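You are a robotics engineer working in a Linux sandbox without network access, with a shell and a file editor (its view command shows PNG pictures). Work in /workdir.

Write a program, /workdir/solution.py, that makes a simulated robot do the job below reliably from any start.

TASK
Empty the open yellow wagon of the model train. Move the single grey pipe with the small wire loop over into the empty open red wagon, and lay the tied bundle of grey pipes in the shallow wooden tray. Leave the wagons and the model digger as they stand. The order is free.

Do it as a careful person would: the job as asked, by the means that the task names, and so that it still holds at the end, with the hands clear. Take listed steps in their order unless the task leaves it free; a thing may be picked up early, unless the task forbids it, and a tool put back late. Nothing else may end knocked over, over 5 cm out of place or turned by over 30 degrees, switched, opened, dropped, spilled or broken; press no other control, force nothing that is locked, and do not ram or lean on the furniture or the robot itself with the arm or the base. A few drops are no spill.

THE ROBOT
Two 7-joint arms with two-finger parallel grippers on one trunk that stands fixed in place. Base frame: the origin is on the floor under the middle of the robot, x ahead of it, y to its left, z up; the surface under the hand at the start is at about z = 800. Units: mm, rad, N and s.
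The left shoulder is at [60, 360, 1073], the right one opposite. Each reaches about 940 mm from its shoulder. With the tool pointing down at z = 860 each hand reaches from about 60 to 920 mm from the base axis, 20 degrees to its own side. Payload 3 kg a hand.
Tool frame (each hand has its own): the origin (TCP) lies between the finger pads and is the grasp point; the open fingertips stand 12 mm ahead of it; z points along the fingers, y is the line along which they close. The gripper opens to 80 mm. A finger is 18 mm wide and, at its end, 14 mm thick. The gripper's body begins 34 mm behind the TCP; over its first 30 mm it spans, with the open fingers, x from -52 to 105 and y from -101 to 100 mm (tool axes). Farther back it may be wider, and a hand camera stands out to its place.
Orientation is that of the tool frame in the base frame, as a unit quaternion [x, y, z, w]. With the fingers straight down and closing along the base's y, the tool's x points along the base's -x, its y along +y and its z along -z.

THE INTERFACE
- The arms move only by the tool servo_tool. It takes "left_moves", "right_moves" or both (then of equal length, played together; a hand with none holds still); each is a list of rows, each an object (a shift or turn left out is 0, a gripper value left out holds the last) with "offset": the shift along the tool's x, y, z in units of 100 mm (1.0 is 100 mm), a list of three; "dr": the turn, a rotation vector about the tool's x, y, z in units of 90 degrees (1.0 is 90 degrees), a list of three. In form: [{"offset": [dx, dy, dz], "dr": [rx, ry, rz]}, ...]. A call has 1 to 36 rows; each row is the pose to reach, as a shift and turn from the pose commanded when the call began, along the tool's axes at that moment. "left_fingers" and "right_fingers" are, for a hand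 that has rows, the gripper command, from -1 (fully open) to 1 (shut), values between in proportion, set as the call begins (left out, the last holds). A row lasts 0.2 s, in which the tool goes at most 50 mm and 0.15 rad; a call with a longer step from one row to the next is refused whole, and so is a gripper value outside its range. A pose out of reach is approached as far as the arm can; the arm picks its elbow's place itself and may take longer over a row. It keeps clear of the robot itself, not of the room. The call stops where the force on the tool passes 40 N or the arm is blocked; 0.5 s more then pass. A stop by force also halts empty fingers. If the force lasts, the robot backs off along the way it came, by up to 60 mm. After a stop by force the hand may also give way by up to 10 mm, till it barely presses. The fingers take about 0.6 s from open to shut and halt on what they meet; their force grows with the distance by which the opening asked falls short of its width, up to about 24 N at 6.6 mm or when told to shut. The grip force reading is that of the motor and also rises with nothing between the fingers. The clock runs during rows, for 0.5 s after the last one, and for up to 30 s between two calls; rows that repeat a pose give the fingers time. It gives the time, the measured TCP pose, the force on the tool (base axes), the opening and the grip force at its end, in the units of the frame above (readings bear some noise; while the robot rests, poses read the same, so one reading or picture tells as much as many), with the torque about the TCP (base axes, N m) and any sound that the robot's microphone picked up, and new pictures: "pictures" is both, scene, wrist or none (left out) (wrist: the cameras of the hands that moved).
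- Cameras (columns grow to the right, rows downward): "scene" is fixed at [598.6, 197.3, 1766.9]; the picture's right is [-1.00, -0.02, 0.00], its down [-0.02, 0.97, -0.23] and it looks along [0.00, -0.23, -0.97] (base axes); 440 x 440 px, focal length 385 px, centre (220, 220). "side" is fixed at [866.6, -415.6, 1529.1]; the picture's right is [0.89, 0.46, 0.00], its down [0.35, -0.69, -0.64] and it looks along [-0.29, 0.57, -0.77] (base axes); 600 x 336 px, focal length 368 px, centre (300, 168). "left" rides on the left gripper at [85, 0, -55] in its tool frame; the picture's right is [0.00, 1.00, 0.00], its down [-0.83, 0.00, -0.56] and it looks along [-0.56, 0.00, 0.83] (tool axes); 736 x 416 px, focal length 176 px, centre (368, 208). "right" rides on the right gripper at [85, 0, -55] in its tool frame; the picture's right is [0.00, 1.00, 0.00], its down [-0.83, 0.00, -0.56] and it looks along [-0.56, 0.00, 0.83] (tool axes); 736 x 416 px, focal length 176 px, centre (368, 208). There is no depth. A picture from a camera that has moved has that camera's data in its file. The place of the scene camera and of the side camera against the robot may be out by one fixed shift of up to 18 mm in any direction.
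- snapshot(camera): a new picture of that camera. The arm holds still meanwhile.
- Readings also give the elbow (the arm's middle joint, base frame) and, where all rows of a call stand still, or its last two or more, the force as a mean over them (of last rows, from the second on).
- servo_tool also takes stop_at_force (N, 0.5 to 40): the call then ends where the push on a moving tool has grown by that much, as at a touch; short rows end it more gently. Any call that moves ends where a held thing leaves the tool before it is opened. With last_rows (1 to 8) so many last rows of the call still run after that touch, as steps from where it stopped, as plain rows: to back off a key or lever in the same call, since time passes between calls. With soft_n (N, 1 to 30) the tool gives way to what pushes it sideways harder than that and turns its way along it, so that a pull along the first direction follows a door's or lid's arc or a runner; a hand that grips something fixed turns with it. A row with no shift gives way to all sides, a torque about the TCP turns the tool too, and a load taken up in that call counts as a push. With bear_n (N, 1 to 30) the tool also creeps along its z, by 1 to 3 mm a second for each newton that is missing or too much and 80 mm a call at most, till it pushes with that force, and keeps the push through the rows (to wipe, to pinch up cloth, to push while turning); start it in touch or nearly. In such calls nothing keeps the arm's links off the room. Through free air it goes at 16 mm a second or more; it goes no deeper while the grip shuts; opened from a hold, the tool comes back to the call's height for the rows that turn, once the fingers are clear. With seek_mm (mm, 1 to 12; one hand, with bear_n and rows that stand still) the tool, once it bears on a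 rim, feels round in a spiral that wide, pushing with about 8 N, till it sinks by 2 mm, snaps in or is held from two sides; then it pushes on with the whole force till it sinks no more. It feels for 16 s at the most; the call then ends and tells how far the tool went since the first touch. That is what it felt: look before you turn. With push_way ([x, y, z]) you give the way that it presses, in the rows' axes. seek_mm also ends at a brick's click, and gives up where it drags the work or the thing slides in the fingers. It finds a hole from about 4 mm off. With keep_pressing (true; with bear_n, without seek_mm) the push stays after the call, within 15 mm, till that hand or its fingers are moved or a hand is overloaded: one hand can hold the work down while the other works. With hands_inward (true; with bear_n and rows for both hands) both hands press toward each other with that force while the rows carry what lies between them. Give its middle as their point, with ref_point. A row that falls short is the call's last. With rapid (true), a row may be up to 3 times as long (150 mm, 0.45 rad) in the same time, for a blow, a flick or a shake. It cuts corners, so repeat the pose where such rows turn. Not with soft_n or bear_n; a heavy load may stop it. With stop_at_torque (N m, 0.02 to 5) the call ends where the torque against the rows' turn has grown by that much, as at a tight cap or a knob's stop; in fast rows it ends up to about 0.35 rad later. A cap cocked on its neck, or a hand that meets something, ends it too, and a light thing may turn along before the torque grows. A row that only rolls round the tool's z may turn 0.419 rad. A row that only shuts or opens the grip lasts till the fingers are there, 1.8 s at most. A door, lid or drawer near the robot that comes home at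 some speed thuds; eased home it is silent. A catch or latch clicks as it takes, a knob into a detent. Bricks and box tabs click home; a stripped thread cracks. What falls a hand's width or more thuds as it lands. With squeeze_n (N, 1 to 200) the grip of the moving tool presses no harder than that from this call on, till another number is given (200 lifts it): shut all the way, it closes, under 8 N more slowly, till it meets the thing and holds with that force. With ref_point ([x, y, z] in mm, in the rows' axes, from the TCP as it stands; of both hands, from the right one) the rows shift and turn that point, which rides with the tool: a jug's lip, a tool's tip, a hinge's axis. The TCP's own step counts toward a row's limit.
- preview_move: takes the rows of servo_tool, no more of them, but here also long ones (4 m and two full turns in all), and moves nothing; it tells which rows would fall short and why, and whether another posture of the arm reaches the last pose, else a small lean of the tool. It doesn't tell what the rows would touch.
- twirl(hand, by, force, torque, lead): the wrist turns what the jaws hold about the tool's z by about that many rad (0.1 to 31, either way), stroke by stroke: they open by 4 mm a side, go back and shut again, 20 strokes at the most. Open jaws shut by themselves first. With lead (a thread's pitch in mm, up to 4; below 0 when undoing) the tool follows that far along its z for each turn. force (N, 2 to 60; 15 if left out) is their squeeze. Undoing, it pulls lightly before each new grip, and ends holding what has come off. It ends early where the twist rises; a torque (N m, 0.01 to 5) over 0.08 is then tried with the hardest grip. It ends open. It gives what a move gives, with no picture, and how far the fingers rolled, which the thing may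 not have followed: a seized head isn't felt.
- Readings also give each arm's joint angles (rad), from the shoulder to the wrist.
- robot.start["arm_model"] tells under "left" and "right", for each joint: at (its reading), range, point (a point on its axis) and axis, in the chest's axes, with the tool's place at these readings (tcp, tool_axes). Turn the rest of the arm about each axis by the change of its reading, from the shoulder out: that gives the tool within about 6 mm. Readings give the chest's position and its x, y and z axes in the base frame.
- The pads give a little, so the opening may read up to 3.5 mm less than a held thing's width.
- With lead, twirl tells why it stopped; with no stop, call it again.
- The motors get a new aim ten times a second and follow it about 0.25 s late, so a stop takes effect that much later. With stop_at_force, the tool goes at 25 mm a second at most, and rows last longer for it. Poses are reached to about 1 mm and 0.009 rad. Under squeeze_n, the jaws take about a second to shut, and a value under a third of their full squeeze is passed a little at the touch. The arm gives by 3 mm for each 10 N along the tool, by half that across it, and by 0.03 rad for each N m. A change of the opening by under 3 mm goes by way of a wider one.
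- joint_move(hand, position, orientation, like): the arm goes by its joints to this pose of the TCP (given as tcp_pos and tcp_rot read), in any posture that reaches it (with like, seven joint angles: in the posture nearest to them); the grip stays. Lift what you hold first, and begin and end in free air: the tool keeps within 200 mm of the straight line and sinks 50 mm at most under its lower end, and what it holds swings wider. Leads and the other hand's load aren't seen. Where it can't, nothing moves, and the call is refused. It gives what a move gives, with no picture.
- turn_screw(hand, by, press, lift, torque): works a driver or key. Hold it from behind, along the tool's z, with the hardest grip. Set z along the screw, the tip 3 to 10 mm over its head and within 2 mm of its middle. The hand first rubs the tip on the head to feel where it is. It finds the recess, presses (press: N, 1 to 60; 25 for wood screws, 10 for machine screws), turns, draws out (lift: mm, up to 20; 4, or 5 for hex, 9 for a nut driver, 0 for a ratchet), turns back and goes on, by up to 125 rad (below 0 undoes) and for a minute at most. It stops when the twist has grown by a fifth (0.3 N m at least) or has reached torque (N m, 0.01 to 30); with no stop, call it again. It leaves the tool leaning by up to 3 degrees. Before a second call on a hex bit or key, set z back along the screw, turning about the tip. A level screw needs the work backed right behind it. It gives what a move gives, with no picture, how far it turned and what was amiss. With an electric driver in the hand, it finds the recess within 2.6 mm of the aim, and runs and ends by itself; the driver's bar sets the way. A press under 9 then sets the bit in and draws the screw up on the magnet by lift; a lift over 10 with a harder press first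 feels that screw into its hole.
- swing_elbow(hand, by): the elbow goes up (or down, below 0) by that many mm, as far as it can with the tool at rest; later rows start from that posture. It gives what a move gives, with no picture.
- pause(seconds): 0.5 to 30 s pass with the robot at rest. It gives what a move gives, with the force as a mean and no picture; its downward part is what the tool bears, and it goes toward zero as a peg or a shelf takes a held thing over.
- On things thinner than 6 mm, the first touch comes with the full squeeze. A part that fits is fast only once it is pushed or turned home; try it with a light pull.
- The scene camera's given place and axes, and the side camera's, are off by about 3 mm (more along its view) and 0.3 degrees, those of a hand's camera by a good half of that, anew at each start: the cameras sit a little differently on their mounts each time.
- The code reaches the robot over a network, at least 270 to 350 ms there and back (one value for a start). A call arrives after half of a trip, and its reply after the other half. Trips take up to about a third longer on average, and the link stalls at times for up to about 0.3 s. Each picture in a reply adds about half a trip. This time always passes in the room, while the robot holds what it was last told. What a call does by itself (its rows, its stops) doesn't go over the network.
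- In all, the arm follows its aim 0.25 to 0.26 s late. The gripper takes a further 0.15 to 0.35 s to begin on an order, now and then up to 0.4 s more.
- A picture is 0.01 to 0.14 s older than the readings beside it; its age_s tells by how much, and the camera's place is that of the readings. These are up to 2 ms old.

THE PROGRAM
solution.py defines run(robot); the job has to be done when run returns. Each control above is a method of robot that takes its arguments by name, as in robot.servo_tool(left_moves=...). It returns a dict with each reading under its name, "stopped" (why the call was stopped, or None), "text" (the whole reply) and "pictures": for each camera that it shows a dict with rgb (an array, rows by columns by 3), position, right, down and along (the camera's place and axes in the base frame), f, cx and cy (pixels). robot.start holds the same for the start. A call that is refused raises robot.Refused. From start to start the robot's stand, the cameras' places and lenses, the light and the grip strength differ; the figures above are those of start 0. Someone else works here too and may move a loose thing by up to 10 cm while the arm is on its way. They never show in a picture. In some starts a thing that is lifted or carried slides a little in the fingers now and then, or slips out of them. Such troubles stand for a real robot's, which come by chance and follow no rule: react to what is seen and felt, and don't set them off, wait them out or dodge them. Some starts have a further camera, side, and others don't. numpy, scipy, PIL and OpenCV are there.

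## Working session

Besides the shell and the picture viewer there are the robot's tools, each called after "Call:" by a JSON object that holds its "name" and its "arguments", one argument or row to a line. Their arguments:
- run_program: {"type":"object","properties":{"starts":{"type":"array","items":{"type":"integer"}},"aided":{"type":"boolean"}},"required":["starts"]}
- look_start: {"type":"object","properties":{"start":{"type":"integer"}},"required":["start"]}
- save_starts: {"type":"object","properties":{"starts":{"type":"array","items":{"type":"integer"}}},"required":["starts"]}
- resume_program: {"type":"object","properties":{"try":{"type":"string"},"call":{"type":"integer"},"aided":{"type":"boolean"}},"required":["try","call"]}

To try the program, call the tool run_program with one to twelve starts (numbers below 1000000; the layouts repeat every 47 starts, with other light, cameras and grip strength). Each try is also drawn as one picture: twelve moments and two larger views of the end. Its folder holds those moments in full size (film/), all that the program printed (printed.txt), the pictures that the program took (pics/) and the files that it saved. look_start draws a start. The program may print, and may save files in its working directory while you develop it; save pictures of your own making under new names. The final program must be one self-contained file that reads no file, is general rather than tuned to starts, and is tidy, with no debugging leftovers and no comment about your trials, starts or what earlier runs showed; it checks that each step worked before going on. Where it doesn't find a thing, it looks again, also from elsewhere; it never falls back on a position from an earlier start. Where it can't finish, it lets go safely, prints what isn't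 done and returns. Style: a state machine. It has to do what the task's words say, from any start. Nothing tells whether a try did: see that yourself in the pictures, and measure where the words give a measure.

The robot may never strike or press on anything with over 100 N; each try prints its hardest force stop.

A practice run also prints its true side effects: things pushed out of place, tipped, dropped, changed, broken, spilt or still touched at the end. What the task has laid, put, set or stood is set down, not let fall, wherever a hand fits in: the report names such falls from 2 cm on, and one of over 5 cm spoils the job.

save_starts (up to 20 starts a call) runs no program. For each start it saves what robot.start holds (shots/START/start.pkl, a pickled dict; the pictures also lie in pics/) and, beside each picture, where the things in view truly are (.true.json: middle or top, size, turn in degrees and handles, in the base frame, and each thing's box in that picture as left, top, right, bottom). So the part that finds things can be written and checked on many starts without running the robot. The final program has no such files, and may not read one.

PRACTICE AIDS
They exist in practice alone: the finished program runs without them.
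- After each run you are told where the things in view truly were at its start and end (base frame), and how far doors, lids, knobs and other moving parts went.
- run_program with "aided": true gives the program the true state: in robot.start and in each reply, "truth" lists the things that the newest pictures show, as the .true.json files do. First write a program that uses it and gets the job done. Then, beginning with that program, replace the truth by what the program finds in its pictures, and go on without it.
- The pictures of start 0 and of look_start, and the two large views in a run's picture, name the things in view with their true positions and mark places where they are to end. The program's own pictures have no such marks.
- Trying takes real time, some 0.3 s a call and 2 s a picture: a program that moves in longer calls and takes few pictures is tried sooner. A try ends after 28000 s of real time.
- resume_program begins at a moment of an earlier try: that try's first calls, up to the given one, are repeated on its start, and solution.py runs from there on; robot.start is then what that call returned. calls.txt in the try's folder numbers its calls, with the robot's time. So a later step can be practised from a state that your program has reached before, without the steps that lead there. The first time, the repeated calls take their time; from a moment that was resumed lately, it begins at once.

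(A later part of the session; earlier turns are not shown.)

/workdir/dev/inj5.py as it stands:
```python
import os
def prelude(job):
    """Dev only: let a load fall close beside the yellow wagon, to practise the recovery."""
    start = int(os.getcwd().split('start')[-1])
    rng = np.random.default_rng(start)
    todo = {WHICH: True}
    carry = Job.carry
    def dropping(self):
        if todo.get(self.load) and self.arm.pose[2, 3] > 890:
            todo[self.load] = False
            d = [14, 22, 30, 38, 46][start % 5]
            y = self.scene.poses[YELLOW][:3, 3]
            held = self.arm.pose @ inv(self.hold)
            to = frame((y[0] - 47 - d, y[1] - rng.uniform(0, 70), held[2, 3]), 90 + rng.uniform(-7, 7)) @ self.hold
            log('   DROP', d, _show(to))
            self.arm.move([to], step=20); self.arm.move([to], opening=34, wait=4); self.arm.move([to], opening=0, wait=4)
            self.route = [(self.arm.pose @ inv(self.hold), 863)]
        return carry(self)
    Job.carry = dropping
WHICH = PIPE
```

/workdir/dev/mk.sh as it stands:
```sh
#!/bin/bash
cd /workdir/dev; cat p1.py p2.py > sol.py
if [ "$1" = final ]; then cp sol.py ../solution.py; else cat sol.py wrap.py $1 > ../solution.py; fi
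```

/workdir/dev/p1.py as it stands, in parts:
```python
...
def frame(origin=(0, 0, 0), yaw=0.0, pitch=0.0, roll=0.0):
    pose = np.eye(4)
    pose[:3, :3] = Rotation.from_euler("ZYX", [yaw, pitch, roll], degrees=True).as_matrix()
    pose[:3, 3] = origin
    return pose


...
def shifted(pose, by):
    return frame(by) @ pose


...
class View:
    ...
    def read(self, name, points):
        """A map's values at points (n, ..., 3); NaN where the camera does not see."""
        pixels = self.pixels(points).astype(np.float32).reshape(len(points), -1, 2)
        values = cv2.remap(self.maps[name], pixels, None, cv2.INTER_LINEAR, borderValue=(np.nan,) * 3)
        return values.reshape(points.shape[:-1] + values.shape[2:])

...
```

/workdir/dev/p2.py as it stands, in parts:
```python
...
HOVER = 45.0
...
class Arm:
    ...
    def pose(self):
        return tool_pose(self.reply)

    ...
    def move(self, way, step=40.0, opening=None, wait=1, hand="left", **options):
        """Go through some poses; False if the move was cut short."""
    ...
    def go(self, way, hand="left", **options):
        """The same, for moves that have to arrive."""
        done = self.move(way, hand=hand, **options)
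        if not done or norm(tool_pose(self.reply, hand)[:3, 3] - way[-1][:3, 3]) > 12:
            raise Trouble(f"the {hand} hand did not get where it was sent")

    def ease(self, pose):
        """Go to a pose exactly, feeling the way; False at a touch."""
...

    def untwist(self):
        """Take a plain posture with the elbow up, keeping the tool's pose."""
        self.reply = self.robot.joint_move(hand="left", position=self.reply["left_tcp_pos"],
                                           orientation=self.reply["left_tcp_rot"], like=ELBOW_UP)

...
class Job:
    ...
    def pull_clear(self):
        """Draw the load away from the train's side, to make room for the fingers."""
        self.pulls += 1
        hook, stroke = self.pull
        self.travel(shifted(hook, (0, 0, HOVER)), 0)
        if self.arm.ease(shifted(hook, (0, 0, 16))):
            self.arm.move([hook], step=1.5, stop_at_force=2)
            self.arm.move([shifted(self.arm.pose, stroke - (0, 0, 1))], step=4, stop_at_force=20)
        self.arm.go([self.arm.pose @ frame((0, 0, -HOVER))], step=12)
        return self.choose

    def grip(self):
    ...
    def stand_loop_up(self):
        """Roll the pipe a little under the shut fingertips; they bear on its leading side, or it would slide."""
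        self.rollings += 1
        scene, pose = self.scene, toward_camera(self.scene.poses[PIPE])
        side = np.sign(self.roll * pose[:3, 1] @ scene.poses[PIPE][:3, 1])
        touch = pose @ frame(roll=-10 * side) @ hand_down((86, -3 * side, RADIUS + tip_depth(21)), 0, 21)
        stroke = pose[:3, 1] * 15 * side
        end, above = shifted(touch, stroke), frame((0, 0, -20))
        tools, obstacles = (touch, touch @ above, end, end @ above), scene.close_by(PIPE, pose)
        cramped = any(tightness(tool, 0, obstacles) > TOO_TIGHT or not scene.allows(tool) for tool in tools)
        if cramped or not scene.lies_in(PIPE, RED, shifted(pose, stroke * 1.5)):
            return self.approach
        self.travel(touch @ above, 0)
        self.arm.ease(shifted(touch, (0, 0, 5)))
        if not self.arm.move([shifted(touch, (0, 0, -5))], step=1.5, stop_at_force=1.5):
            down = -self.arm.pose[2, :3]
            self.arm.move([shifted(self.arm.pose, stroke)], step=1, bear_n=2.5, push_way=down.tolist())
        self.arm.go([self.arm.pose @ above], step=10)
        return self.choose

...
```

Call:
{"name": "run_program", "arguments": {
  "starts": [51,52,54,55],
  "aided": true
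}}

```text
start 51: the program ran to its end; ended at 982 s after 310 calls; force stops 0; side effects: none; picture: runs/028_start51/film.png
truly, at the start (base frame, mm): pipe with the small wire loop middle [713.0, 195.0, 871.0], turned -90.0 degrees; red wagon bed top [694.0, -126.0, 852.0], turned -90.0 degrees; tied bundle of pipes middle [677.0, 183.0, 872.0], turned -90.0 degrees; pipe tray top [450.0, -150.0, 803.0], turned -90.0 degrees; bucket link middle [720.0, -110.0, 1012.0], turned to 0.0 degrees (shut 0.0, open 80.0); bucket rocker middle [732.0, -113.0, 1019.0], turned to -0.0 degrees (shut 0.0, open 80.0); digger coupler middle [727.0, -111.0, 996.0], turned to -0.0 degrees (shut 0.0, open 22.0); servo push rod middle [750.0, -132.0, 1043.0], turned to 0.0 degrees (shut 0.0, open 80.0); brown digger bucket middle [731.0, -113.0, 969.0], turned -117.0 degrees; digger stick middle [771.0, -123.0, 1053.0], turned to -0.0 degrees (shut 0.0, open 28.0); stick servo horn middle [804.0, -131.0, 1048.0], turned to -0.0 degrees (shut 0.0, open 80.0); stick push rod middle [806.0, -130.0, 1073.0], turned to 0.0 degrees (shut 0.0, open 80.0); red wagon middle [694.0, -125.0, 840.0], turned -90.0 degrees; digger boom middle [817.0, -134.0, 991.0], turned to 20.0 degrees (shut 0.0, open 24.0); red wagon coupling loop middle [694.0, -272.0, 833.0], turned to -0.0 degrees (shut 0.0, open 50.0); red wagon second wheelset middle [694.0, -188.0, 823.0], turned to 0.0 degrees (shut 0.0, open 360.0)
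truly, at the end (base frame, mm): pipe with the small wire loop middle [638.0, 109.0, 818.0], turned -92.0 degrees; red wagon bed top [694.0, -126.0, 852.0], turned -90.0 degrees; tied bundle of pipes middle [448.0, -149.0, 820.0], turned -90.0 degrees; pipe tray top [450.0, -150.0, 803.0], turned -90.0 degrees; yellow wagon middle [694.0, 178.0, 840.0], turned -90.0 degrees; yellow wagon first wheelset middle [694.0, 62.0, 823.0], turned to 0.2 degrees (shut 0.0, open 360.0); bucket link middle [720.0, -110.0, 1012.0], turned to 0.0 degrees (shut 0.0, open 80.0); bucket rocker middle [732.0, -113.0, 1019.0], turned to -0.0 degrees (shut 0.0, open 80.0); digger coupler middle [727.0, -111.0, 996.0], turned to -0.0 degrees (shut 0.0, open 22.0); brown digger bucket middle [731.0, -113.0, 969.0], turned -117.0 degrees; red wagon fourth wheelset middle [694.0, -12.0, 823.0], turned to 0.0 degrees (shut 0.0, open 360.0); servo push rod middle [750.0, -132.0, 1043.0], turned to 0.0 degrees (shut 0.0, open 80.0); model yard hut middle [791.0, 214.0, 875.0], turned -90.0 degrees; pipe tray middle [450.0, -150.0, 810.0], turned -90.0 degrees; green locomotive middle [694.0, -669.0, 871.0], turned -90.0 degrees; digger stick middle [771.0, -123.0, 1053.0], turned to -0.0 degrees (shut 0.0, open 28.0)
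truly, parts that move: bucket link turns from 0 (shut) to 80 (open) degrees: 0 at the start, 0 to 0 on the way, 0 at the end; bucket rocker turns from 0 (shut) to 80 (open) degrees: -0 at the start, -0 to -0 on the way, -0 at the end; digger coupler turns from 0 (shut) to 22 (open) degrees: -0 at the start, -0 to -0 on the way, -0 at the end; servo push rod turns from 0 (shut) to 80 (open) degrees: 0 at the start, 0 to 0 on the way, 0 at the end; digger stick turns from 0 (shut) to 28 (open) degrees: -0 at the start, -0 to -0 on the way, -0 at the end; stick servo horn turns from 0 (shut) to 80 (open) degrees: -0 at the start, -0 to -0 on the way, -0 at the end; stick push rod turns from 0 (shut) to 80 (open) degrees: 0 at the start, 0 to 0 on the way, 0 at the end; digger boom turns from 0 (shut) to 24 (open) degrees: 20 at the start, 20 to 20 on the way, 20 at the end
Trouble: the tied bundle slipped out of the fingers.
Trouble: the looped pipe slipped out of the fingers.
Trouble: the looped pipe slipped out of the fingers.
Not done: the looped pipe; the hand has no room to grip it.

start 52: the program ran to its end; ended at 428 s after 161 calls; force stops 0; side effects: none; picture: runs/028_start52/film.png
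truly, at the start (base frame, mm): pipe with the small wire loop middle [663.0, 195.0, 871.0], turned -90.0 degrees; red wagon bed top [644.0, -126.0, 852.0], turned -90.0 degrees; tied bundle of pipes middle [627.0, 184.0, 872.0], turned -90.0 degrees; pipe tray top [400.0, -150.0, 803.0], turned -90.0 degrees; servo push rod middle [700.0, -132.0, 1043.0], turned to 0.0 degrees (shut 0.0, open 80.0); bucket link middle [670.0, -109.0, 1012.0], turned to 0.0 degrees (shut 0.0, open 80.0); bucket rocker middle [682.0, -112.0, 1019.0], turned to -0.0 degrees (shut 0.0, open 80.0); lifting hook middle [658.0, -107.0, 983.0], turned to -0.0 degrees (shut 0.0, open 70.0); digger coupler middle [677.0, -111.0, 996.0], turned to -0.0 degrees (shut 0.0, open 22.0); digger stick middle [721.0, -123.0, 1053.0], turned to -0.0 degrees (shut 0.0, open 28.0); brown digger bucket middle [681.0, -112.0, 969.0], turned -117.0 degrees; yellow wagon middle [644.0, 178.0, 840.0], turned -90.0 degrees; yellow wagon fourth wheelset middle [644.0, 291.0, 823.0], turned to -0.0 degrees (shut 0.0, open 360.0); digger boom middle [767.0, -133.0, 991.0], turned to 20.0 degrees (shut 0.0, open 24.0); red wagon coupling loop middle [644.0, -271.0, 833.0], turned to -0.0 degrees (shut 0.0, open 50.0); red wagon middle [644.0, -125.0, 840.0], turned -90.0 degrees
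truly, at the end (base frame, mm): pipe with the small wire loop middle [638.0, -117.0, 871.0], turned -90.0 degrees; red wagon bed top [644.0, -126.0, 852.0], turned -90.0 degrees; tied bundle of pipes middle [399.0, -152.0, 824.0], turned -89.0 degrees; pipe tray top [400.0, -150.0, 803.0], turned -90.0 degrees; yellow wagon middle [644.0, 178.0, 840.0], turned -90.0 degrees; yellow wagon first wheelset middle [644.0, 63.0, 823.0], turned to 0.0 degrees (shut 0.0, open 360.0); yellow wagon coupling loop middle [644.0, 32.0, 833.0], turned to -0.0 degrees (shut 0.0, open 50.0); bucket link middle [670.0, -109.0, 1012.0], turned to 0.0 degrees (shut 0.0, open 80.0); bucket rocker middle [682.0, -112.0, 1019.0], turned to -0.0 degrees (shut 0.0, open 80.0); digger coupler middle [677.0, -111.0, 996.0], turned to -0.0 degrees (shut 0.0, open 22.0); yellow wagon fourth wheelset middle [644.0, 291.0, 823.0], turned to 0.0 degrees (shut 0.0, open 360.0); brown digger bucket middle [681.0, -112.0, 969.0], turned -117.0 degrees; red wagon fourth wheelset middle [644.0, -12.0, 823.0], turned to -1.1 degrees (shut 0.0, open 360.0); model yard hut middle [741.0, 214.0, 875.0], turned -90.0 degrees; servo push rod middle [700.0, -132.0, 1043.0], turned to 0.0 degrees (shut 0.0, open 80.0); digger stick middle [721.0, -123.0, 1053.0], turned to -0.0 degrees (shut 0.0, open 28.0)
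truly, parts that move: servo push rod turns from 0 (shut) to 80 (open) degrees: 0 at the start, 0 to 0 on the way, 0 at the end; bucket link turns from 0 (shut) to 80 (open) degrees: 0 at the start, 0 to 0 on the way, 0 at the end; bucket rocker turns from 0 (shut) to 80 (open) degrees: -0 at the start, -0 to -0 on the way, -0 at the end; lifting hook turns from 0 (shut) to 70 (open) degrees: -0 at the start, -0 to -0 on the way, -0 at the end; digger coupler turns from 0 (shut) to 22 (open) degrees: -0 at the start, -0 to -0 on the way, -0 at the end; digger stick turns from 0 (shut) to 28 (open) degrees: -0 at the start, -0 to -0 on the way, -0 at the end; yellow wagon fourth wheelset turns from 0 (shut) to 360 (open) degrees: -0 at the start, -0 to 0.2 on the way, 0 at the end; digger boom turns from 0 (shut) to 24 (open) degrees: 20 at the start, 20 to 20 on the way, 20 at the end
Trouble: the looped pipe slipped out of the fingers.
Trouble: the looped pipe slipped out of the fingers.

start 54: the program ran to its end; ended at 373 s after 142 calls; force stops 0; side effects: none; picture: runs/028_start54/film.png
truly, at the start (base frame, mm): pipe with the small wire loop middle [763.0, 195.0, 871.0], turned -90.0 degrees; red wagon bed top [744.0, -126.0, 852.0], turned -90.0 degrees; tied bundle of pipes middle [727.0, 183.0, 872.0], turned -90.0 degrees; pipe tray top [500.0, -150.0, 803.0], turned -90.0 degrees; lifting hook middle [758.0, -107.0, 983.0], turned to -0.0 degrees (shut 0.0, open 70.0); bucket link middle [770.0, -110.0, 1012.0], turned to 0.0 degrees (shut 0.0, open 80.0); bucket rocker middle [782.0, -113.0, 1019.0], turned to -0.0 degrees (shut 0.0, open 80.0); digger coupler middle [777.0, -111.0, 996.0], turned to -0.0 degrees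 (shut 0.0, open 22.0); servo push rod middle [800.0, -132.0, 1043.0], turned to 0.0 degrees (shut 0.0, open 80.0); brown digger bucket middle [781.0, -113.0, 969.0], turned -117.0 degrees; digger stick middle [821.0, -123.0, 1053.0], turned to -0.0 degrees (shut 0.0, open 28.0); yellow wagon fourth wheelset middle [744.0, 291.0, 823.0], turned to -0.0 degrees (shut 0.0, open 360.0); red wagon coupling loop middle [744.0, -272.0, 833.0], turned to -0.0 degrees (shut 0.0, open 50.0); pipe tray middle [500.0, -150.0, 810.0], turned -90.0 degrees; yellow wagon middle [744.0, 178.0, 840.0], turned -90.0 degrees; red wagon middle [744.0, -125.0, 840.0], turned -90.0 degrees
truly, at the end (base frame, mm): pipe with the small wire loop middle [741.0, -115.0, 869.0], turned -90.0 degrees; red wagon bed top [744.0, -127.0, 852.0], turned -90.0 degrees; tied bundle of pipes middle [500.0, -150.0, 824.0], turned -90.0 degrees; pipe tray top [500.0, -150.0, 803.0], turned -90.0 degrees; yellow wagon middle [744.0, 178.0, 840.0], turned -90.0 degrees; yellow wagon first wheelset middle [744.0, 62.0, 823.0], turned to 0.3 degrees (shut 0.0, open 360.0); yellow wagon third wheelset middle [744.0, 239.0, 823.0], turned to 0.3 degrees (shut 0.0, open 360.0); pipe tray middle [500.0, -150.0, 810.0], turned -90.0 degrees; digger coupler middle [777.0, -111.0, 996.0], turned to -0.0 degrees (shut 0.0, open 22.0); bucket rocker middle [782.0, -113.0, 1019.0], turned to -0.0 degrees (shut 0.0, open 80.0); red wagon fourth wheelset middle [744.0, -12.0, 823.0], turned to 1.0 degrees (shut 0.0, open 360.0); brown digger bucket middle [781.0, -113.0, 969.0], turned -117.0 degrees
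truly, parts that move: lifting hook turns from 0 (shut) to 70 (open) degrees: -0 at the start, -0 to -0 on the way, -0 at the end; bucket link turns from 0 (shut) to 80 (open) degrees: 0 at the start, 0 to 0 on the way, 0 at the end; bucket rocker turns from 0 (shut) to 80 (open) degrees: -0 at the start, -0 to -0 on the way, -0 at the end; digger coupler turns from 0 (shut) to 22 (open) degrees: -0 at the start, -0 to -0 on the way, -0 at the end; servo push rod turns from 0 (shut) to 80 (open) degrees: 0 at the start, 0 to 0 on the way, 0 at the end; digger stick turns from 0 (shut) to 28 (open) degrees: -0 at the start, -0 to -0 on the way, -0 at the end; yellow wagon fourth wheelset turns from 0 (shut) to 360 (open) degrees: -0 at the start, -0 to 0.3 on the way, 0.3 at the end; red wagon coupling loop turns from 0 (shut) to 50 (open) degrees: -0 at the start, -0 to -0 on the way, -0 at the end
Trouble: the looped pipe slipped out of the fingers.

start 55: the program ran to its end; ended at 780 s after 209 calls; force stops 0; side effects: looped pipe was dropped, not set down; picture: runs/028_start55/film.png
truly, at the start (base frame, mm): pipe with the small wire loop middle [663.0, 245.0, 871.0], turned -90.0 degrees; red wagon bed top [644.0, -76.0, 852.0], turned -90.0 degrees; tied bundle of pipes middle [627.0, 233.0, 872.0], turned -90.0 degrees; pipe tray top [400.0, -100.0, 803.0], turned -90.0 degrees; bucket link middle [670.0, -60.0, 1012.0], turned to 0.0 degrees (shut 0.0, open 80.0); bucket rocker middle [682.0, -63.0, 1019.0], turned to -0.0 degrees (shut 0.0, open 80.0); lifting hook middle [658.0, -57.0, 983.0], turned to -0.0 degrees (shut 0.0, open 70.0); servo push rod middle [700.0, -82.0, 1043.0], turned to 0.0 degrees (shut 0.0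, open 80.0); digger coupler middle [677.0, -61.0, 996.0], turned to -0.0 degrees (shut 0.0, open 22.0); brown digger bucket middle [681.0, -63.0, 969.0], turned -117.0 degrees; servo horn middle [721.0, -86.0, 1061.0], turned to -0.0 degrees (shut 0.0, open 80.0); digger stick middle [721.0, -73.0, 1053.0], turned to -0.0 degrees (shut 0.0, open 28.0); stick servo horn middle [754.0, -81.0, 1048.0], turned to -0.0 degrees (shut 0.0, open 80.0); stick push rod middle [756.0, -80.0, 1073.0], turned to 0.0 degrees (shut 0.0, open 80.0); yellow wagon middle [644.0, 228.0, 840.0], turned -90.0 degrees; digger boom middle [767.0, -84.0, 991.0], turned to 20.0 degrees (shut 0.0, open 24.0)
truly, at the end (base frame, mm): pipe with the small wire loop middle [577.0, 166.0, 818.0], turned -88.0 degrees; red wagon bed top [644.0, -76.0, 852.0], turned -90.0 degrees; tied bundle of pipes middle [401.0, -98.0, 824.0], turned -90.0 degrees; pipe tray top [400.0, -100.0, 803.0], turned -90.0 degrees; bucket link middle [670.0, -60.0, 1012.0], turned to 0.0 degrees (shut 0.0, open 80.0); bucket rocker middle [682.0, -63.0, 1019.0], turned to -0.0 degrees (shut 0.0, open 80.0); digger coupler middle [677.0, -61.0, 996.0], turned to -0.0 degrees (shut 0.0, open 22.0); yellow wagon middle [644.0, 228.0, 840.0], turned -90.0 degrees; brown digger bucket middle [681.0, -63.0, 969.0], turned -117.0 degrees; yellow wagon first wheelset middle [644.0, 112.0, 823.0], turned to 0.4 degrees (shut 0.0, open 360.0); servo push rod middle [700.0, -82.0, 1043.0], turned to 0.0 degrees (shut 0.0, open 80.0); digger stick middle [721.0, -73.0, 1053.0], turned to -0.0 degrees (shut 0.0, open 28.0); red wagon fourth wheelset middle [644.0, 38.0, 823.0], turned to 0.0 degrees (shut 0.0, open 360.0);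 servo horn middle [721.0, -86.0, 1061.0], turned to -0.0 degrees (shut 0.0, open 80.0); green locomotive middle [644.0, -619.0, 871.0], turned -90.0 degrees; red wagon third wheelset middle [644.0, -14.0, 823.0], turned to 0.0 degrees (shut 0.0, open 360.0)
truly, parts that move: bucket link turns from 0 (shut) to 80 (open) degrees: 0 at the start, 0 to 0 on the way, 0 at the end; bucket rocker turns from 0 (shut) to 80 (open) degrees: -0 at the start, -0 to -0 on the way, -0 at the end; lifting hook turns from 0 (shut) to 70 (open) degrees: -0 at the start, -0 to -0 on the way, -0 at the end; servo push rod turns from 0 (shut) to 80 (open) degrees: 0 at the start, 0 to 0 on the way, 0 at the end; digger coupler turns from 0 (shut) to 22 (open) degrees: -0 at the start, -0 to -0 on the way, -0 at the end; servo horn turns from 0 (shut) to 80 (open) degrees: -0 at the start, -0 to -0 on the way, -0 at the end; digger stick turns from 0 (shut) to 28 (open) degrees: -0 at the start, -0 to -0 on the way, -0 at the end; stick servo horn turns from 0 (shut) to 80 (open) degrees: -0 at the start, -0 to -0 on the way, -0 at the end
Trouble: the looped pipe slipped out of the fingers.
Not done: the looped pipe; the hand has no room to grip it.
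```

```bash
cd /workdir/dev; python3 summ.py 028 | grep -v load; sed -n '/DROP/,$p' ../runs/028_start55/out.txt | grep -v -E "look|KNOWN|find_box|CHOOSE|LOCATE|APPROACH" | cut -c1-150 | sed 's/  */ /g' | sed -n 8,44p
```

```text
028_start51 Su Sc |b: L A G c2 REC L |p: L A G c REC L A G c2 REC L2 SEARCH L4 A Sc L2 SEARCH L5 SEARCH L2 A L2 SEARCH L4 SEARCH L4 SEARCH L2 A Sc L2 SEARCH L5 SEARCH L A L2 SEARCH L4 A |b: L A G c8 D L W 
028_start52 Su Sc |b: L A G c9 D L |p: L A G c2 REC L A PULL L A PULL L A G c REC L A G c7 D L |b: L W 
028_start54 Su Sc |b: L A G c9 D L |p: L A G c2 REC L A PULL L A PULL L A G c7 D L |b: L W 
028_start55 Su Sc |b: L A G c9 D L |p: L A G c2 REC L A PULL L A PULL L A PULL L A PULL L A PULL L A PULL L A PULL L A Sc L A Sc L A |b: L W 
 79 move t173.1 [ 577. 244.5 901. 95.6 14.1 -179.9] o0.0 g17.2 F[-1.9, -0.7, -0.2] tw0.1 
PRINT Trouble: the looped pipe slipped out of the fingers.
RECOVER looped pipe
 81 move t176.1 [ 576.4 253.5 935.3 95.6 14.1 -179.9] o0.0 g16.9 F[-0.2, -0.2, -1.2] tw0.1 
 82 move t178.1 [ 622.7 170.8 1029.9 95.5 -0. -179.8] o79.9 g0.0 F[0.2, 0.9, -0.2] tw0.2 
 84 move t181.0 [ 546.4 163.5 1029.2 95.5 0. 179.7] o79.9 g0.0 F[0.1, -0.2, -1.3] tw0.2 
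 find_load [580.6 165.8 811.1 -88.3 -2.2 0.1] 0.51 0.51 0.23 0.19
 plan_pull (array([ 580.5, 165.8, 828. , -178.3, 22. , -180. ]), array([-45. , -1.4, -0. ]))
PULL_CLEAR looped pipe
 86 move t216.0 [ 580.5 164.2 874.1 -178.3 22. 179.9] o0.0 g13.7 F[-0.7, -0.7, 0.2] tw1.0 
 87 moveG t218.3 [ 580.4 166. 843.8 -178.4 22. 179.7] o0.0 g13.4 F[-0.7, -0.3, 0.6] tw1.0 
 88 moveG t220.7 [ 580.4 166.4 834.3 -178.4 21.6 -179.9] o0.0 g13.0 F[0.1, 0.3, -0.2] tw1.0 stopped in row 8 (left hand): the force on the tool c
 89 moveG t224.4 [ 535.4 164.9 833.1 -178.3 21.6 -179.8] o0.0 g13.4 F[1.0, -0.8, -0.2] tw1.4 
 90 move t226.3 [ 518.3 165.1 875.1 -178.3 21.8 -179.8] o0.0 g13.3 F[-0.5, 0.2, 0.2] tw1.6 
 91 move t228.7 [ 449.4 148.7 1100.3 180. 0.2 179.9] o79.9 g0.0 F[0.3, -0.2, 0.2] tw1.4 
 92 JOINT t231.1 [ 449.3 148.2 1100.3 180. 0.3 180. ] o79.9 g0.0 F[-0.4, -0.1, 0.4] tw-0.0 
 joints [0.237, -0.351, 0.239, 2.356, 0.087, 1.124, 0.426] time: 231.1 | left_tcp_pos: [449.3, 148.2, 1100.3] | left_tcp_rot: [0.0, 1.0, 0.0, 0.003
 93 move t234.9 [ 542.4 165.7 945.6 91.8 -0.2 -179.9] o79.9 g0.1 F[0.5, -0.5, -0.5] tw0.2 
 95 move t237.7 [ 617.9 166.7 946.6 91.5 0.2 -179.9] o79.9 g0.1 F[0.2, 0.2, 0.2] tw0.2 
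 find_load [577.6 166.2 808.3 -88.3 -6.4 0. ] 0.47 0.47 0.47 0.47 0.45 0.40
 plan_pull (array([ 581.5, 166.3, 828. , -178.3, 22. , 180. ]), array([-45. , -1.3, -0. ]))
PULL_CLEAR looped pipe
 97 move t273.6 [ 582.2 166.5 873.8 -178.3 21.8 179.9] o0.0 g17.1 F[0.0, -0.4, 0.7] tw0.7 
 98 moveG t275.9 [ 581.8 166.7 842.9 -178.2 22.3 -179.9] o0.0 g17.3 F[1.1, 0.2, -0.3] tw0.9 
 99 moveG t277.2 [ 581.6 166.9 844. -178.2 22.3 -179.9] o0.0 g17.2 F[-0.4, 0.0, 0.1] tw0.9 
 100 moveG t278.5 [ 581.1 166. 844. -178.3 21.8 179.7] o0.0 g17.1 F[0.0, -1.0, -0.2] tw0.8 
 101 moveG t281.1 [ 581.6 165.2 835.1 -178.8 21.8 179.8] o0.0 g16.7 F[-0.6, 0.4, 0.0] tw0.9 stopped in row 8 (left hand): the force on the tool 
 102 moveG t284.6 [ 536.6 164.7 833.9 -178.8 21.8 179.8] o0.0 g17.2 F[0.2, -1.1, -0.2] tw1.3 
 103 move t286.5 [ 519.5 163.9 875.7 -178.8 21.8 179.8] o0.0 g17.3 F[0.0, -0.3, 0.0] tw1.3 
 104 move t288.9 [ 450.6 150.8 1100.5 -180. 0. -179.7] o79.9 g0.0 F[-0.2, 0.9, 0.4] tw1.1 
 105 JOINT t290.9 [ 450.8 150.7 1100. 179.9 -0.2 -179.7] o79.9 g0.0 F[0.4, 0.2, 0.3] tw-0.0 
 joints [0.234, -0.347, 0.236, 2.353, 0.094, 1.129, 0.414] time: 290.9 | left_tcp_pos: [450.8, 150.7, 1100.0] | left_tcp_rot: [0.001, 1.0, -0.003, 
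 106 move t294.7 [539.9 165.6 943.9 91.8 -0.1 179.6] o79.9 g0.0 F[-0.3, -0.1, 0.5] tw0.2 
 108 move t297.8 [ 615.5 167.5 943.5 91.5 -0. -179.7] o79.9 g0.1 F[0.0, 0.0, -0.9] tw0.2 
 find_load [579.3 164.2 826.4 -86.8 9. 0.2] 0.47 0.46 0.46 0.38 0.36
 plan_pull (array([ 579.2, 164.2, 828. , -176.8, 22. , 180. ]), array([-44.9, -2.5, -0. ]))
PULL_CLEAR looped pipe
```

```bash
cd /workdir/dev; python3 - <<'E'
s=open('p2.py').read()
old=s[s.index('        if self.arm.ease(shifted(hook, (0, 0, 16))):'):s.index('        self.arm.go([self.arm.pose @ frame((0, 0, -HOVER))], step=12)')]
new='''        if self.arm.ease(shifted(hook, (0, 0, 16))):
            if self.arm.move([hook], step=1.5, stop_at_force=2):
                self.arm.move([shifted(hook, stroke)], step=4, stop_at_force=20)
            else:
                self.arm.rub(stroke, step=2)
'''
s=s.replace(old,new)
s=s.replace('''            down = -self.arm.pose[2, :3]
            self.arm.move([shifted(self.arm.pose, stroke)], step=1, bear_n=2.5, push_way=down.tolist())
''','''            self.arm.rub(stroke, step=1)
''')
s=s.replace('''    def untwist(self):''','''    def rub(self, stroke, step):
        """Make a level stroke, bearing lightly on what lies under the fingertips."""
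        down = -self.pose[2, :3]
        self.move([shifted(self.pose, stroke)], step=step, bear_n=2.5, push_way=down.tolist())

    def untwist(self):''')
open('p2.py','w').write(s)
E
./mk.sh inj5.py; python3 -c "import sol"; sed -n '/DROP/,$p' ../runs/028_start51/out.txt | grep -E "TRUTH (pipe|tied)|find_load" | cut -c1-110 | head -8;  grep -E "TRUTH tied" ../runs/028_start51/out.txt | head -8 | tail -3
```

```text
      TRUTH pipe with the small wire loop [626.0, 111.0, 903.0] -92.0 7
      TRUTH pipe with the small wire loop [642.0, 109.0, 817.0] -91.0 44
    find_load [ 590.9   45.5  835.7 -119.3    5.6    0.4] 0.23 0.20 0.20 0.20 0.19 0.18
    find_load [ 693.2  401.5  857.5 -101.2  -11.1    1.2] 0.39 0.38 0.37 0.37 0.37 0.37 0.36 0.35 0.33 0.32 0.
    find_load [635.8 223.  867.   88.5  -7.5  -1.3] 0.69 0.65 0.40 0.36 0.36 0.34
    find_load [542.3 110.1 839.8   0.7 -10.5  -0.8] 0.32 0.31 0.31 0.30 0.27 0.22
    find_load [631.8 165.1 841.4  86.1 -11.7  -0. ] 0.51 0.46 0.38 0.32 0.31 0.31
    find_load [635.5  42.2 839.9 -88.7   5.6   0.1] 0.47 0.46 0.28 0.28 0.21 0.20
      TRUTH tied bundle of pipes [583.0, 140.0, 899.0] -91.0 115
      TRUTH tied bundle of pipes [539.0, 95.0, 855.0] -90.0 115
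      TRUTH tied bundle of pipes [493.0, 48.0, 855.0] -90.0 115
```

Call:
{"name": "run_program", "arguments": {
  "starts": [55,56,60],
  "aided": true
}}

```text
start 55: the program ran to its end; ended at 404 s after 146 calls; force stops 0; side effects: none; picture: runs/029_start55/film.png
truly, at the start (base frame, mm): pipe with the small wire loop middle [663.0, 245.0, 871.0], turned -90.0 degrees; red wagon bed top [644.0, -76.0, 852.0], turned -90.0 degrees; tied bundle of pipes middle [627.0, 233.0, 872.0], turned -90.0 degrees; pipe tray top [400.0, -100.0, 803.0], turned -90.0 degrees; bucket link middle [670.0, -60.0, 1012.0], turned to 0.0 degrees (shut 0.0, open 80.0); bucket rocker middle [682.0, -63.0, 1019.0], turned to -0.0 degrees (shut 0.0, open 80.0); lifting hook middle [658.0, -57.0, 983.0], turned to -0.0 degrees (shut 0.0, open 70.0); servo push rod middle [700.0, -82.0, 1043.0], turned to 0.0 degrees (shut 0.0, open 80.0); digger coupler middle [677.0, -61.0, 996.0], turned to -0.0 degrees (shut 0.0, open 22.0); brown digger bucket middle [681.0, -63.0, 969.0], turned -117.0 degrees; servo horn middle [721.0, -86.0, 1061.0], turned to -0.0 degrees (shut 0.0, open 80.0); digger stick middle [721.0, -73.0, 1053.0], turned to -0.0 degrees (shut 0.0, open 28.0); stick servo horn middle [754.0, -81.0, 1048.0], turned to -0.0 degrees (shut 0.0, open 80.0); stick push rod middle [756.0, -80.0, 1073.0], turned to 0.0 degrees (shut 0.0, open 80.0); yellow wagon middle [644.0, 228.0, 840.0], turned -90.0 degrees; digger boom middle [767.0, -84.0, 991.0], turned to 20.0 degrees (shut 0.0, open 24.0)
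truly, at the end (base frame, mm): pipe with the small wire loop middle [638.0, -67.0, 869.0], turned -89.0 degrees; red wagon bed top [644.0, -77.0, 852.0], turned -90.0 degrees; tied bundle of pipes middle [400.0, -99.0, 824.0], turned -90.0 degrees; pipe tray top [400.0, -100.0, 803.0], turned -90.0 degrees; lifting hook middle [658.0, -57.0, 983.0], turned to -0.0 degrees (shut 0.0, open 70.0); bucket link middle [670.0, -60.0, 1012.0], turned to 0.0 degrees (shut 0.0, open 80.0); bucket rocker middle [682.0, -63.0, 1019.0], turned to -0.0 degrees (shut 0.0, open 80.0); digger coupler middle [677.0, -61.0, 996.0], turned to -0.0 degrees (shut 0.0, open 22.0); yellow wagon middle [644.0, 228.0, 840.0], turned -90.0 degrees; brown digger bucket middle [681.0, -63.0, 969.0], turned -117.0 degrees; yellow wagon first wheelset middle [644.0, 112.0, 823.0], turned to 0.5 degrees (shut 0.0, open 360.0); servo push rod middle [700.0, -82.0, 1043.0], turned to 0.0 degrees (shut 0.0, open 80.0); digger stick middle [721.0, -73.0, 1053.0], turned to -0.0 degrees (shut 0.0, open 28.0); red wagon fourth wheelset middle [644.0, 37.0, 823.0], turned to 1.7 degrees (shut 0.0, open 360.0); servo horn middle [721.0, -86.0, 1061.0], turned to -0.0 degrees (shut 0.0, open 80.0); green locomotive middle [644.0, -619.0, 871.0], turned -90.0 degrees
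truly, parts that move: bucket link turns from 0 (shut) to 80 (open) degrees: 0 at the start, 0 to 0 on the way, 0 at the end; bucket rocker turns from 0 (shut) to 80 (open) degrees: -0 at the start, -0 to -0 on the way, -0 at the end; lifting hook turns from 0 (shut) to 70 (open) degrees: -0 at the start, -0 to -0 on the way, -0 at the end; servo push rod turns from 0 (shut) to 80 (open) degrees: 0 at the start, 0 to 0 on the way, 0 at the end; digger coupler turns from 0 (shut) to 22 (open) degrees: -0 at the start, -0 to -0 on the way, -0 at the end; servo horn turns from 0 (shut) to 80 (open) degrees: -0 at the start, -0 to -0 on the way, -0 at the end; digger stick turns from 0 (shut) to 28 (open) degrees: -0 at the start, -0 to -0 on the way, -0 at the end; stick servo horn turns from 0 (shut) to 80 (open) degrees: -0 at the start, -0 to -0 on the way, -0 at the end
Trouble: the looped pipe slipped out of the fingers.

start 56: the program ran to its end; ended at 255 s after 97 calls; force stops 0; side effects: looped pipe tipped; looped pipe was dropped, not set down; picture: runs/029_start56/film.png
truly, at the start (base frame, mm): pipe with the small wire loop middle [713.0, 245.0, 871.0], turned -90.0 degrees; red wagon bed top [694.0, -76.0, 852.0], turned -90.0 degrees; tied bundle of pipes middle [677.0, 234.0, 872.0], turned -90.0 degrees; pipe tray top [450.0, -100.0, 803.0], turned -90.0 degrees; lifting hook middle [708.0, -57.0, 983.0], turned to -0.0 degrees (shut 0.0, open 70.0); bucket link middle [720.0, -59.0, 1012.0], turned to 0.0 degrees (shut 0.0, open 80.0); bucket rocker middle [732.0, -62.0, 1019.0], turned to -0.0 degrees (shut 0.0, open 80.0); digger coupler middle [727.0, -61.0, 996.0], turned to -0.0 degrees (shut 0.0, open 22.0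); servo push rod middle [750.0, -82.0, 1043.0], turned to 0.0 degrees (shut 0.0, open 80.0); brown digger bucket middle [731.0, -62.0, 969.0], turned -117.0 degrees; yellow wagon middle [694.0, 228.0, 840.0], turned -90.0 degrees; digger stick middle [771.0, -73.0, 1053.0], turned to -0.0 degrees (shut 0.0, open 28.0); red wagon coupling loop middle [694.0, -221.0, 833.0], turned to -0.0 degrees (shut 0.0, open 50.0); red wagon first wheelset middle [694.0, -191.0, 823.0], turned to 0.0 degrees (shut 0.0, open 360.0); model yard hut middle [791.0, 264.0, 875.0], turned -90.0 degrees; red wagon middle [694.0, -75.0, 840.0], turned -90.0 degrees
truly, at the end (base frame, mm): pipe with the small wire loop middle [650.0, 177.0, 812.0], turned -92.0 degrees; red wagon bed top [694.0, -76.0, 852.0], turned -90.0 degrees; tied bundle of pipes middle [596.0, 164.0, 820.0], turned -98.0 degrees; pipe tray top [450.0, -100.0, 803.0], turned -90.0 degrees; bucket link middle [720.0, -59.0, 1012.0], turned to 0.0 degrees (shut 0.0, open 80.0); bucket rocker middle [732.0, -62.0, 1019.0], turned to -0.0 degrees (shut 0.0, open 80.0); digger coupler middle [727.0, -61.0, 996.0], turned to -0.0 degrees (shut 0.0, open 22.0); yellow wagon middle [694.0, 228.0, 840.0], turned -90.0 degrees; brown digger bucket middle [731.0, -62.0, 969.0], turned -117.0 degrees; yellow wagon coupling loop middle [694.0, 82.0, 833.0], turned to -0.0 degrees (shut 0.0, open 50.0); yellow wagon first wheelset middle [694.0, 112.0, 823.0], turned to 0.5 degrees (shut 0.0, open 360.0); servo push rod middle [750.0, -82.0, 1043.0], turned to 0.0 degrees (shut 0.0, open 80.0); pipe tray middle [450.0, -100.0, 810.0], turned -90.0 degrees; digger stick middle [771.0, -73.0, 1053.0], turned to -0.0 degrees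 (shut 0.0, open 28.0); green locomotive middle [694.0, -619.0, 871.0], turned -90.0 degrees; red wagon middle [694.0, -75.0, 840.0], turned -90.0 degrees
truly, parts that move: lifting hook turns from 0 (shut) to 70 (open) degrees: -0 at the start, -0 to -0 on the way, -0 at the end; bucket link turns from 0 (shut) to 80 (open) degrees: 0 at the start, 0 to 0 on the way, 0 at the end; bucket rocker turns from 0 (shut) to 80 (open) degrees: -0 at the start, -0 to -0 on the way, -0 at the end; digger coupler turns from 0 (shut) to 22 (open) degrees: -0 at the start, -0 to -0 on the way, -0 at the end; servo push rod turns from 0 (shut) to 80 (open) degrees: 0 at the start, 0 to 0 on the way, 0 at the end; digger stick turns from 0 (shut) to 28 (open) degrees: -0 at the start, -0 to -0 on the way, -0 at the end; red wagon coupling loop turns from 0 (shut) to 50 (open) degrees: -0 at the start, -0 to -0 on the way, -0 at the end; red wagon first wheelset turns from 0 (shut) to 360 (open) degrees: 0 at the start, 0 to 0 on the way, 0 at the end
Trouble: the tied bundle slipped out of the fingers.
Trouble: the looped pipe slipped out of the fingers.
Trouble: there is no room to look.
Trouble: there is no room to look.
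Trouble: there is no room to look.
Trouble: there is no room to look.
Trouble: there is no room to look.
Trouble: there is no room to look.
Trouble: there is no room to look.
Trouble: there is no room to look.
Not done: the looped pipe is not known to lie in the red wagon.
Not done: the tied bundle is not known to lie in the wooden tray.

start 60: the program ran to its end; ended at 757 s after 263 calls; force stops 0; side effects: looped pipe tipped; picture: runs/029_start60/film.png
truly, at the start (base frame, mm): pipe with the small wire loop middle [763.0, 195.0, 871.0], turned -90.0 degrees; red wagon bed top [744.0, -126.0, 852.0], turned -90.0 degrees; tied bundle of pipes middle [727.0, 184.0, 872.0], turned -90.0 degrees; pipe tray top [500.0, -150.0, 803.0], turned -90.0 degrees; yellow wagon middle [744.0, 178.0, 840.0], turned -90.0 degrees; lifting hook middle [758.0, -107.0, 983.0], turned to -0.0 degrees (shut 0.0, open 70.0); bucket link middle [770.0, -109.0, 1012.0], turned to 0.0 degrees (shut 0.0, open 80.0); bucket rocker middle [782.0, -112.0, 1019.0], turned to -0.0 degrees (shut 0.0, open 80.0); digger coupler middle [777.0, -111.0, 996.0], turned to -0.0 degrees (shut 0.0, open 22.0); servo push rod middle [800.0, -132.0, 1043.0], turned to 0.0 degrees (shut 0.0, open 80.0); brown digger bucket middle [781.0, -112.0, 969.0], turned -117.0 degrees; pipe tray middle [500.0, -150.0, 810.0], turned -90.0 degrees; model yard hut middle [841.0, 214.0, 875.0], turned -90.0 degrees; servo horn middle [821.0, -136.0, 1061.0], turned to -0.0 degrees (shut 0.0, open 80.0); digger stick middle [821.0, -123.0, 1053.0], turned to -0.0 degrees (shut 0.0, open 28.0); yellow wagon first wheelset middle [744.0, 63.0, 823.0], turned to -0.0 degrees (shut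 0.0, open 360.0)
truly, at the end (base frame, mm): pipe with the small wire loop middle [730.0, -116.0, 865.0], turned -89.0 degrees; red wagon bed top [744.0, -126.0, 852.0], turned -90.0 degrees; tied bundle of pipes middle [502.0, -150.0, 824.0], turned -90.0 degrees; pipe tray top [500.0, -150.0, 803.0], turned -90.0 degrees; yellow wagon middle [744.0, 178.0, 840.0], turned -90.0 degrees; yellow wagon first wheelset middle [744.0, 62.0, 823.0], turned to 1.4 degrees (shut 0.0, open 360.0); yellow wagon coupling loop middle [744.0, 31.0, 833.0], turned to -0.0 degrees (shut 0.0, open 50.0); bucket link middle [770.0, -109.0, 1012.0], turned to 0.0 degrees (shut 0.0, open 80.0); pipe tray middle [500.0, -150.0, 810.0], turned -90.0 degrees; digger coupler middle [777.0, -111.0, 996.0], turned to -0.1 degrees (shut 0.0, open 22.0); bucket rocker middle [782.0, -112.0, 1019.0], turned to -0.1 degrees (shut 0.0, open 80.0); red wagon fourth wheelset middle [744.0, -12.0, 823.0], turned to -1.3 degrees (shut 0.0, open 360.0); brown digger bucket middle [781.0, -112.0, 969.0], turned -117.0 degrees
truly, parts that move: lifting hook turns from 0 (shut) to 70 (open) degrees: -0 at the start, -0 to -0 on the way, -0 at the end; bucket link turns from 0 (shut) to 80 (open) degrees: 0 at the start, 0 to 0 on the way, 0 at the end; bucket rocker turns from 0 (shut) to 80 (open) degrees: -0 at the start, -0.1 to -0 on the way, -0.1 at the end; digger coupler turns from 0 (shut) to 22 (open) degrees: -0 at the start, -0.1 to -0 on the way, -0.1 at the end; servo push rod turns from 0 (shut) to 80 (open) degrees: 0 at the start, 0 to 0.1 on the way, 0.1 at the end; servo horn turns from 0 (shut) to 80 (open) degrees: -0 at the start, -0 to -0 on the way, -0 at the end; digger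 stick turns from 0 (shut) to 28 (open) degrees: -0 at the start, -0.1 to -0 on the way, -0.1 at the end; yellow wagon first wheelset turns from 0 (shut) to 360 (open) degrees: -0 at the start, -0 to 1.4 on the way, 1.4 at the end
Trouble: the looped pipe slipped out of the fingers.
Not done: the looped pipe; its loop lies on its side.
```

```bash
cd /workdir/dev; python3 summ.py 029 | grep -v load; sed -n '/DROP/,$p' ../runs/029_start56/out.txt | grep -E "TRUTH (pipe|tied)|find_load|KNOWN|PRINT|LOCATE|SEARCH|look " | cut -c1-200 | sed 's/  */ /g' | head -20; echo; sed -n '/DROP/,$p' ../runs/029_start60/out.txt | sed -n '/^LOWER/,$p' | grep -E "TRUTH pipe|find_load|loop_roll|STAND|GRASP|GRIP|LOWER|moveG.*stopped" | cut -c1-130 | sed 's/  */ /g' | head -64
```

```text
029_start55 Su Sc |b: L A G c9 D L |p: L A G c2 REC L A PULL L A PULL L A G c7 D L ROLL L |b: L W 
029_start56 Su Sc |b: L A G c3 REC L |p: L A G c2 REC L2 SEARCH L4 SEARCH L2 REC L REC L REC L REC L REC L REC L REC L REC W 
029_start60 Su Sc |b: L A G c9 D L |p: L A G c2 REC L A PULL L A PULL L2 A PULL L A PULL L A G c8 D L ROLL A G c2 D L ROLL A L ROLL A G c2 D L ROLL A G c2 D L ROLL A G c2 D L |b: L W 
 TRUTH pipe with the small wire loop [625.0, 176.0, 905.0] -97.0 1
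 TRUTH pipe with the small wire loop [650.0, 177.0, 812.0] -92.0 81
 TRUTH tied bundle of pipes [596.0, 164.0, 820.0] -98.0 0
 67 look t145.6 [ 635.3 254.4 901.7 83.4 13.9 -179.9] o0.0 g32.3 F[-0.7, 0.2, -0.2] tw-0.1 
PRINT Trouble: the looped pipe slipped out of the fingers.
 KNOWN yel[694.9 227.1 -89.5] red[695. -76.1 -89.8] woo[450.9 -97.5 -89.7] tie[598.2 164.8 831.2 -99.4 -2.6 -0.6] loo[626.3 176.9 895.6 83.4 -0.1 0.1]
LOCATE looped pipe
 70 look t150.2 [ 660.7 172.7 1030.6 83.2 -0. 179.7] o79.9 g0.1 F[-0.9, -1.1, 0.1] tw0.1 
 72 look t152.9 [ 589.7 181.8 1030.3 83.3 -0.1 -179.8] o79.9 g0.1 F[-1.5, 0.0, -0.5] tw0.0 
 find_load [544.2 118.4 839.1 -2.7 2.7 -0. ] 0.27 0.27 0.26 0.25 0.23 0.23
 KNOWN yel[694.7 224.5 -90.2] red[695. -76.1 -89.8] woo[450.9 -97.5 -89.7] tie[598.2 164.8 831.2 -99.4 -2.6 -0.6] loo[626.3 176.9 895.6 83.4 -0.1 0.1]
LOCATE looped pipe
 KNOWN yel[694.7 224.5 -90.2] red[695. -76.1 -89.8] woo[450.9 -97.5 -89.7] tie[598.2 164.8 831.2 -99.4 -2.6 -0.6] loo[626.3 176.9 895.6 83.4 -0.1 0.1]
SEARCH looped pipe
 74 look t163.9 [ 451.6 148.6 1099.3 180. 0.1 180. ] o79.9 g0.0 F[0.7, 0.1, 0.2] tw-0.0 
 76 look t167.3 [ 451.1 -51.1 1100.1 180. 0.1 180. ] o79.9 g0.1 F[0.0, -0.9, 0.9] tw-0.1 
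 find_load [654.1 82.4 815.9 177.4 5.5 -0.1] 0.53 0.53 0.41 0.37 0.35 0.35 0.29 0.28 0.28 0.28
LOCATE looped pipe
 78 look t179.8 [ 620.1 60.8 951.2 177.3 0. -179.8] o79.9 g0.0 F[0.5, -0.5, 0.1] tw-0.1 
 80 look t182.4 [656.7 120.8 950.7 177.7 -0.5 179.9] o79.9 g0.0 F[0.3, -0.2, -0.3] tw-0.2 

LOWER looped pipe
 TRUTH pipe with the small wire loop [729.0, -118.0, 879.0] -89.0 76
 166 moveG t478.9 [738. -34.5 866.6 90.8 14.2 179.9] o19.5 g44.3 F[-0.4, -0.9, 0.6] tw0.1 stopped in row 8 (left hand): the fo
 TRUTH pipe with the small wire loop [730.0, -119.0, 864.0] -89.0 76
 TRUTH pipe with the small wire loop [731.0, -118.0, 865.0] -90.0 72
 find_load [ 740.1 -118.7 864.5 -90.4 -0.7 -0. ] 1.07 1.07 1.01 0.79 0.22 0.18
 loop_lying loop_roll 1
STAND_LOOP_UP looped pipe
 GRASP [ 84. 0. 6. 0. 14. 180.] spot [11. 0.] way cost 4.8 [740.7 -34.2 912.6] [740.7 -34.5 886. ] [740.7 -34.7 867.6]
GRIP looped pipe
 TRUTH pipe with the small wire loop [731.0, -118.0, 865.0] -91.0 74
 TRUTH pipe with the small wire loop [730.0, -116.0, 898.0] -91.0 74
 TRUTH pipe with the small wire loop [737.0, -116.0, 897.0] -90.0 74
LOWER looped pipe
 TRUTH pipe with the small wire loop [735.0, -115.0, 880.0] -90.0 74
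 187 moveG t534.8 [ 745.2 -32.6 866.8 90.4 14.2 -179.9] o19.6 g44.3 F[-0.5, -0.3, 0.7] tw0.1 stopped in row 9 (left hand): 
 TRUTH pipe with the small wire loop [737.0, -116.0, 865.0] -90.0 74
 TRUTH pipe with the small wire loop [737.0, -114.0, 865.0] -90.0 72
 find_load [ 746. -115.3 864.4 -90.2 -0.9 0. ] 1.07 1.07 1.01 0.78 0.22
 loop_lying loop_roll 1
STAND_LOOP_UP looped pipe
 GRASP [ 84. 0. 6. 0. 14. 180.] spot [11. 0.] way cost 4.8 [746.3 -30.8 912.6] [746.3 -31. 886. ] [746.3 -31.2 867.6]
 find_load [ 745.8 -115.3 864.6 -89.9 -0.7 -0. ] 1.11 1.11 1.02 0.78 0.31 0.15
 loop_lying loop_roll 1
STAND_LOOP_UP looped pipe
 GRASP [ 84. 0. 6. 0. 14. 180.] spot [6. 8.] way cost 4.8 [745.7 -30.8 912.6] [745.7 -31.1 886. ] [745.7 -31.3 867.6]
GRIP looped pipe
 TRUTH pipe with the small wire loop [737.0, -115.0, 865.0] -90.0 74
 TRUTH pipe with the small wire loop [739.0, -114.0, 899.0] -90.0 74
 TRUTH pipe with the small wire loop [727.0, -120.0, 897.0] -90.0 74
LOWER looped pipe
 TRUTH pipe with the small wire loop [729.0, -118.0, 879.0] -90.0 74
 213 moveG t617.2 [737.8 -35.7 867.1 90.1 14.1 179.8] o19.8 g43.8 F[0.2, -0.2, 0.0] tw0.1 stopped in row 9 (left hand): the for
 TRUTH pipe with the small wire loop [729.0, -119.0, 865.0] -90.0 75
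 TRUTH pipe with the small wire loop [730.0, -118.0, 865.0] -90.0 72
 find_load [ 738.4 -118.7 864.6 -90. -0.6 -0. ] 1.10 1.01 0.95 0.76 0.29
 loop_lying loop_roll 1
STAND_LOOP_UP looped pipe
 GRASP [ 84. 0. 6. 0. 14. 180.] spot [6. 8.] way cost 4.8 [738.4 -34.2 912.6] [738.4 -34.5 886. ] [738.4 -34.6 867.6]
GRIP looped pipe
 TRUTH pipe with the small wire loop [731.0, -119.0, 899.0] -90.0 73
 TRUTH pipe with the small wire loop [727.0, -118.0, 895.0] -90.0 73
LOWER looped pipe
 TRUTH pipe with the small wire loop [727.0, -118.0, 879.0] -90.0 73
 232 moveG t669.5 [ 737.7 -35.4 867.6 90.1 14.5 -179.9] o20.0 g43.8 F[0.2, 0.6, 0.3] tw0.1 stopped in row 9 (left hand): th
 TRUTH pipe with the small wire loop [728.0, -118.0, 865.0] -90.0 73
 find_load [ 737.7 -119.1 864.7 -90.4 -0.7 0. ] 1.07 1.06 1.00 0.74 0.29 0.22
 loop_lying loop_roll 1
STAND_LOOP_UP looped pipe
 GRASP [ 84. 0. 6. 0. 14. 180.] spot [11. 8.] way cost 4.9 [738.3 -34.5 912.6] [738.3 -34.8 886. ] [738.3 -35. 867.6]
GRIP looped pipe
 TRUTH pipe with the small wire loop [729.0, -118.0, 865.0] -90.0 74
 TRUTH pipe with the small wire loop [729.0, -118.0, 899.0] -90.0 74
 TRUTH pipe with the small wire loop [729.0, -116.0, 897.0] -89.0 74
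LOWER looped pipe
 TRUTH pipe with the small wire loop [729.0, -115.0, 877.0] -89.0 74
 252 moveG t721.6 [ 738.9 -32.7 868.2 90.5 14.1 -179.6] o19.7 g44.4 F[0.4, -0.1, -0.2] tw0.2 stopped in row 8 (left hand): 
 TRUTH pipe with the small wire loop [731.0, -116.0, 865.0] -89.0 73
 find_load [ 739.4 -116.8 864.4 -89.7 -0.6 0. ] 1.11 1.11 1.03 0.97 0.32 0.28
 loop_lying loop_roll 1
 find_load [ 503. -149.8 838.3 -89.8 -1.7 -0.6] 1.22 1.22 1.22 1.19 0.96 0.81
```

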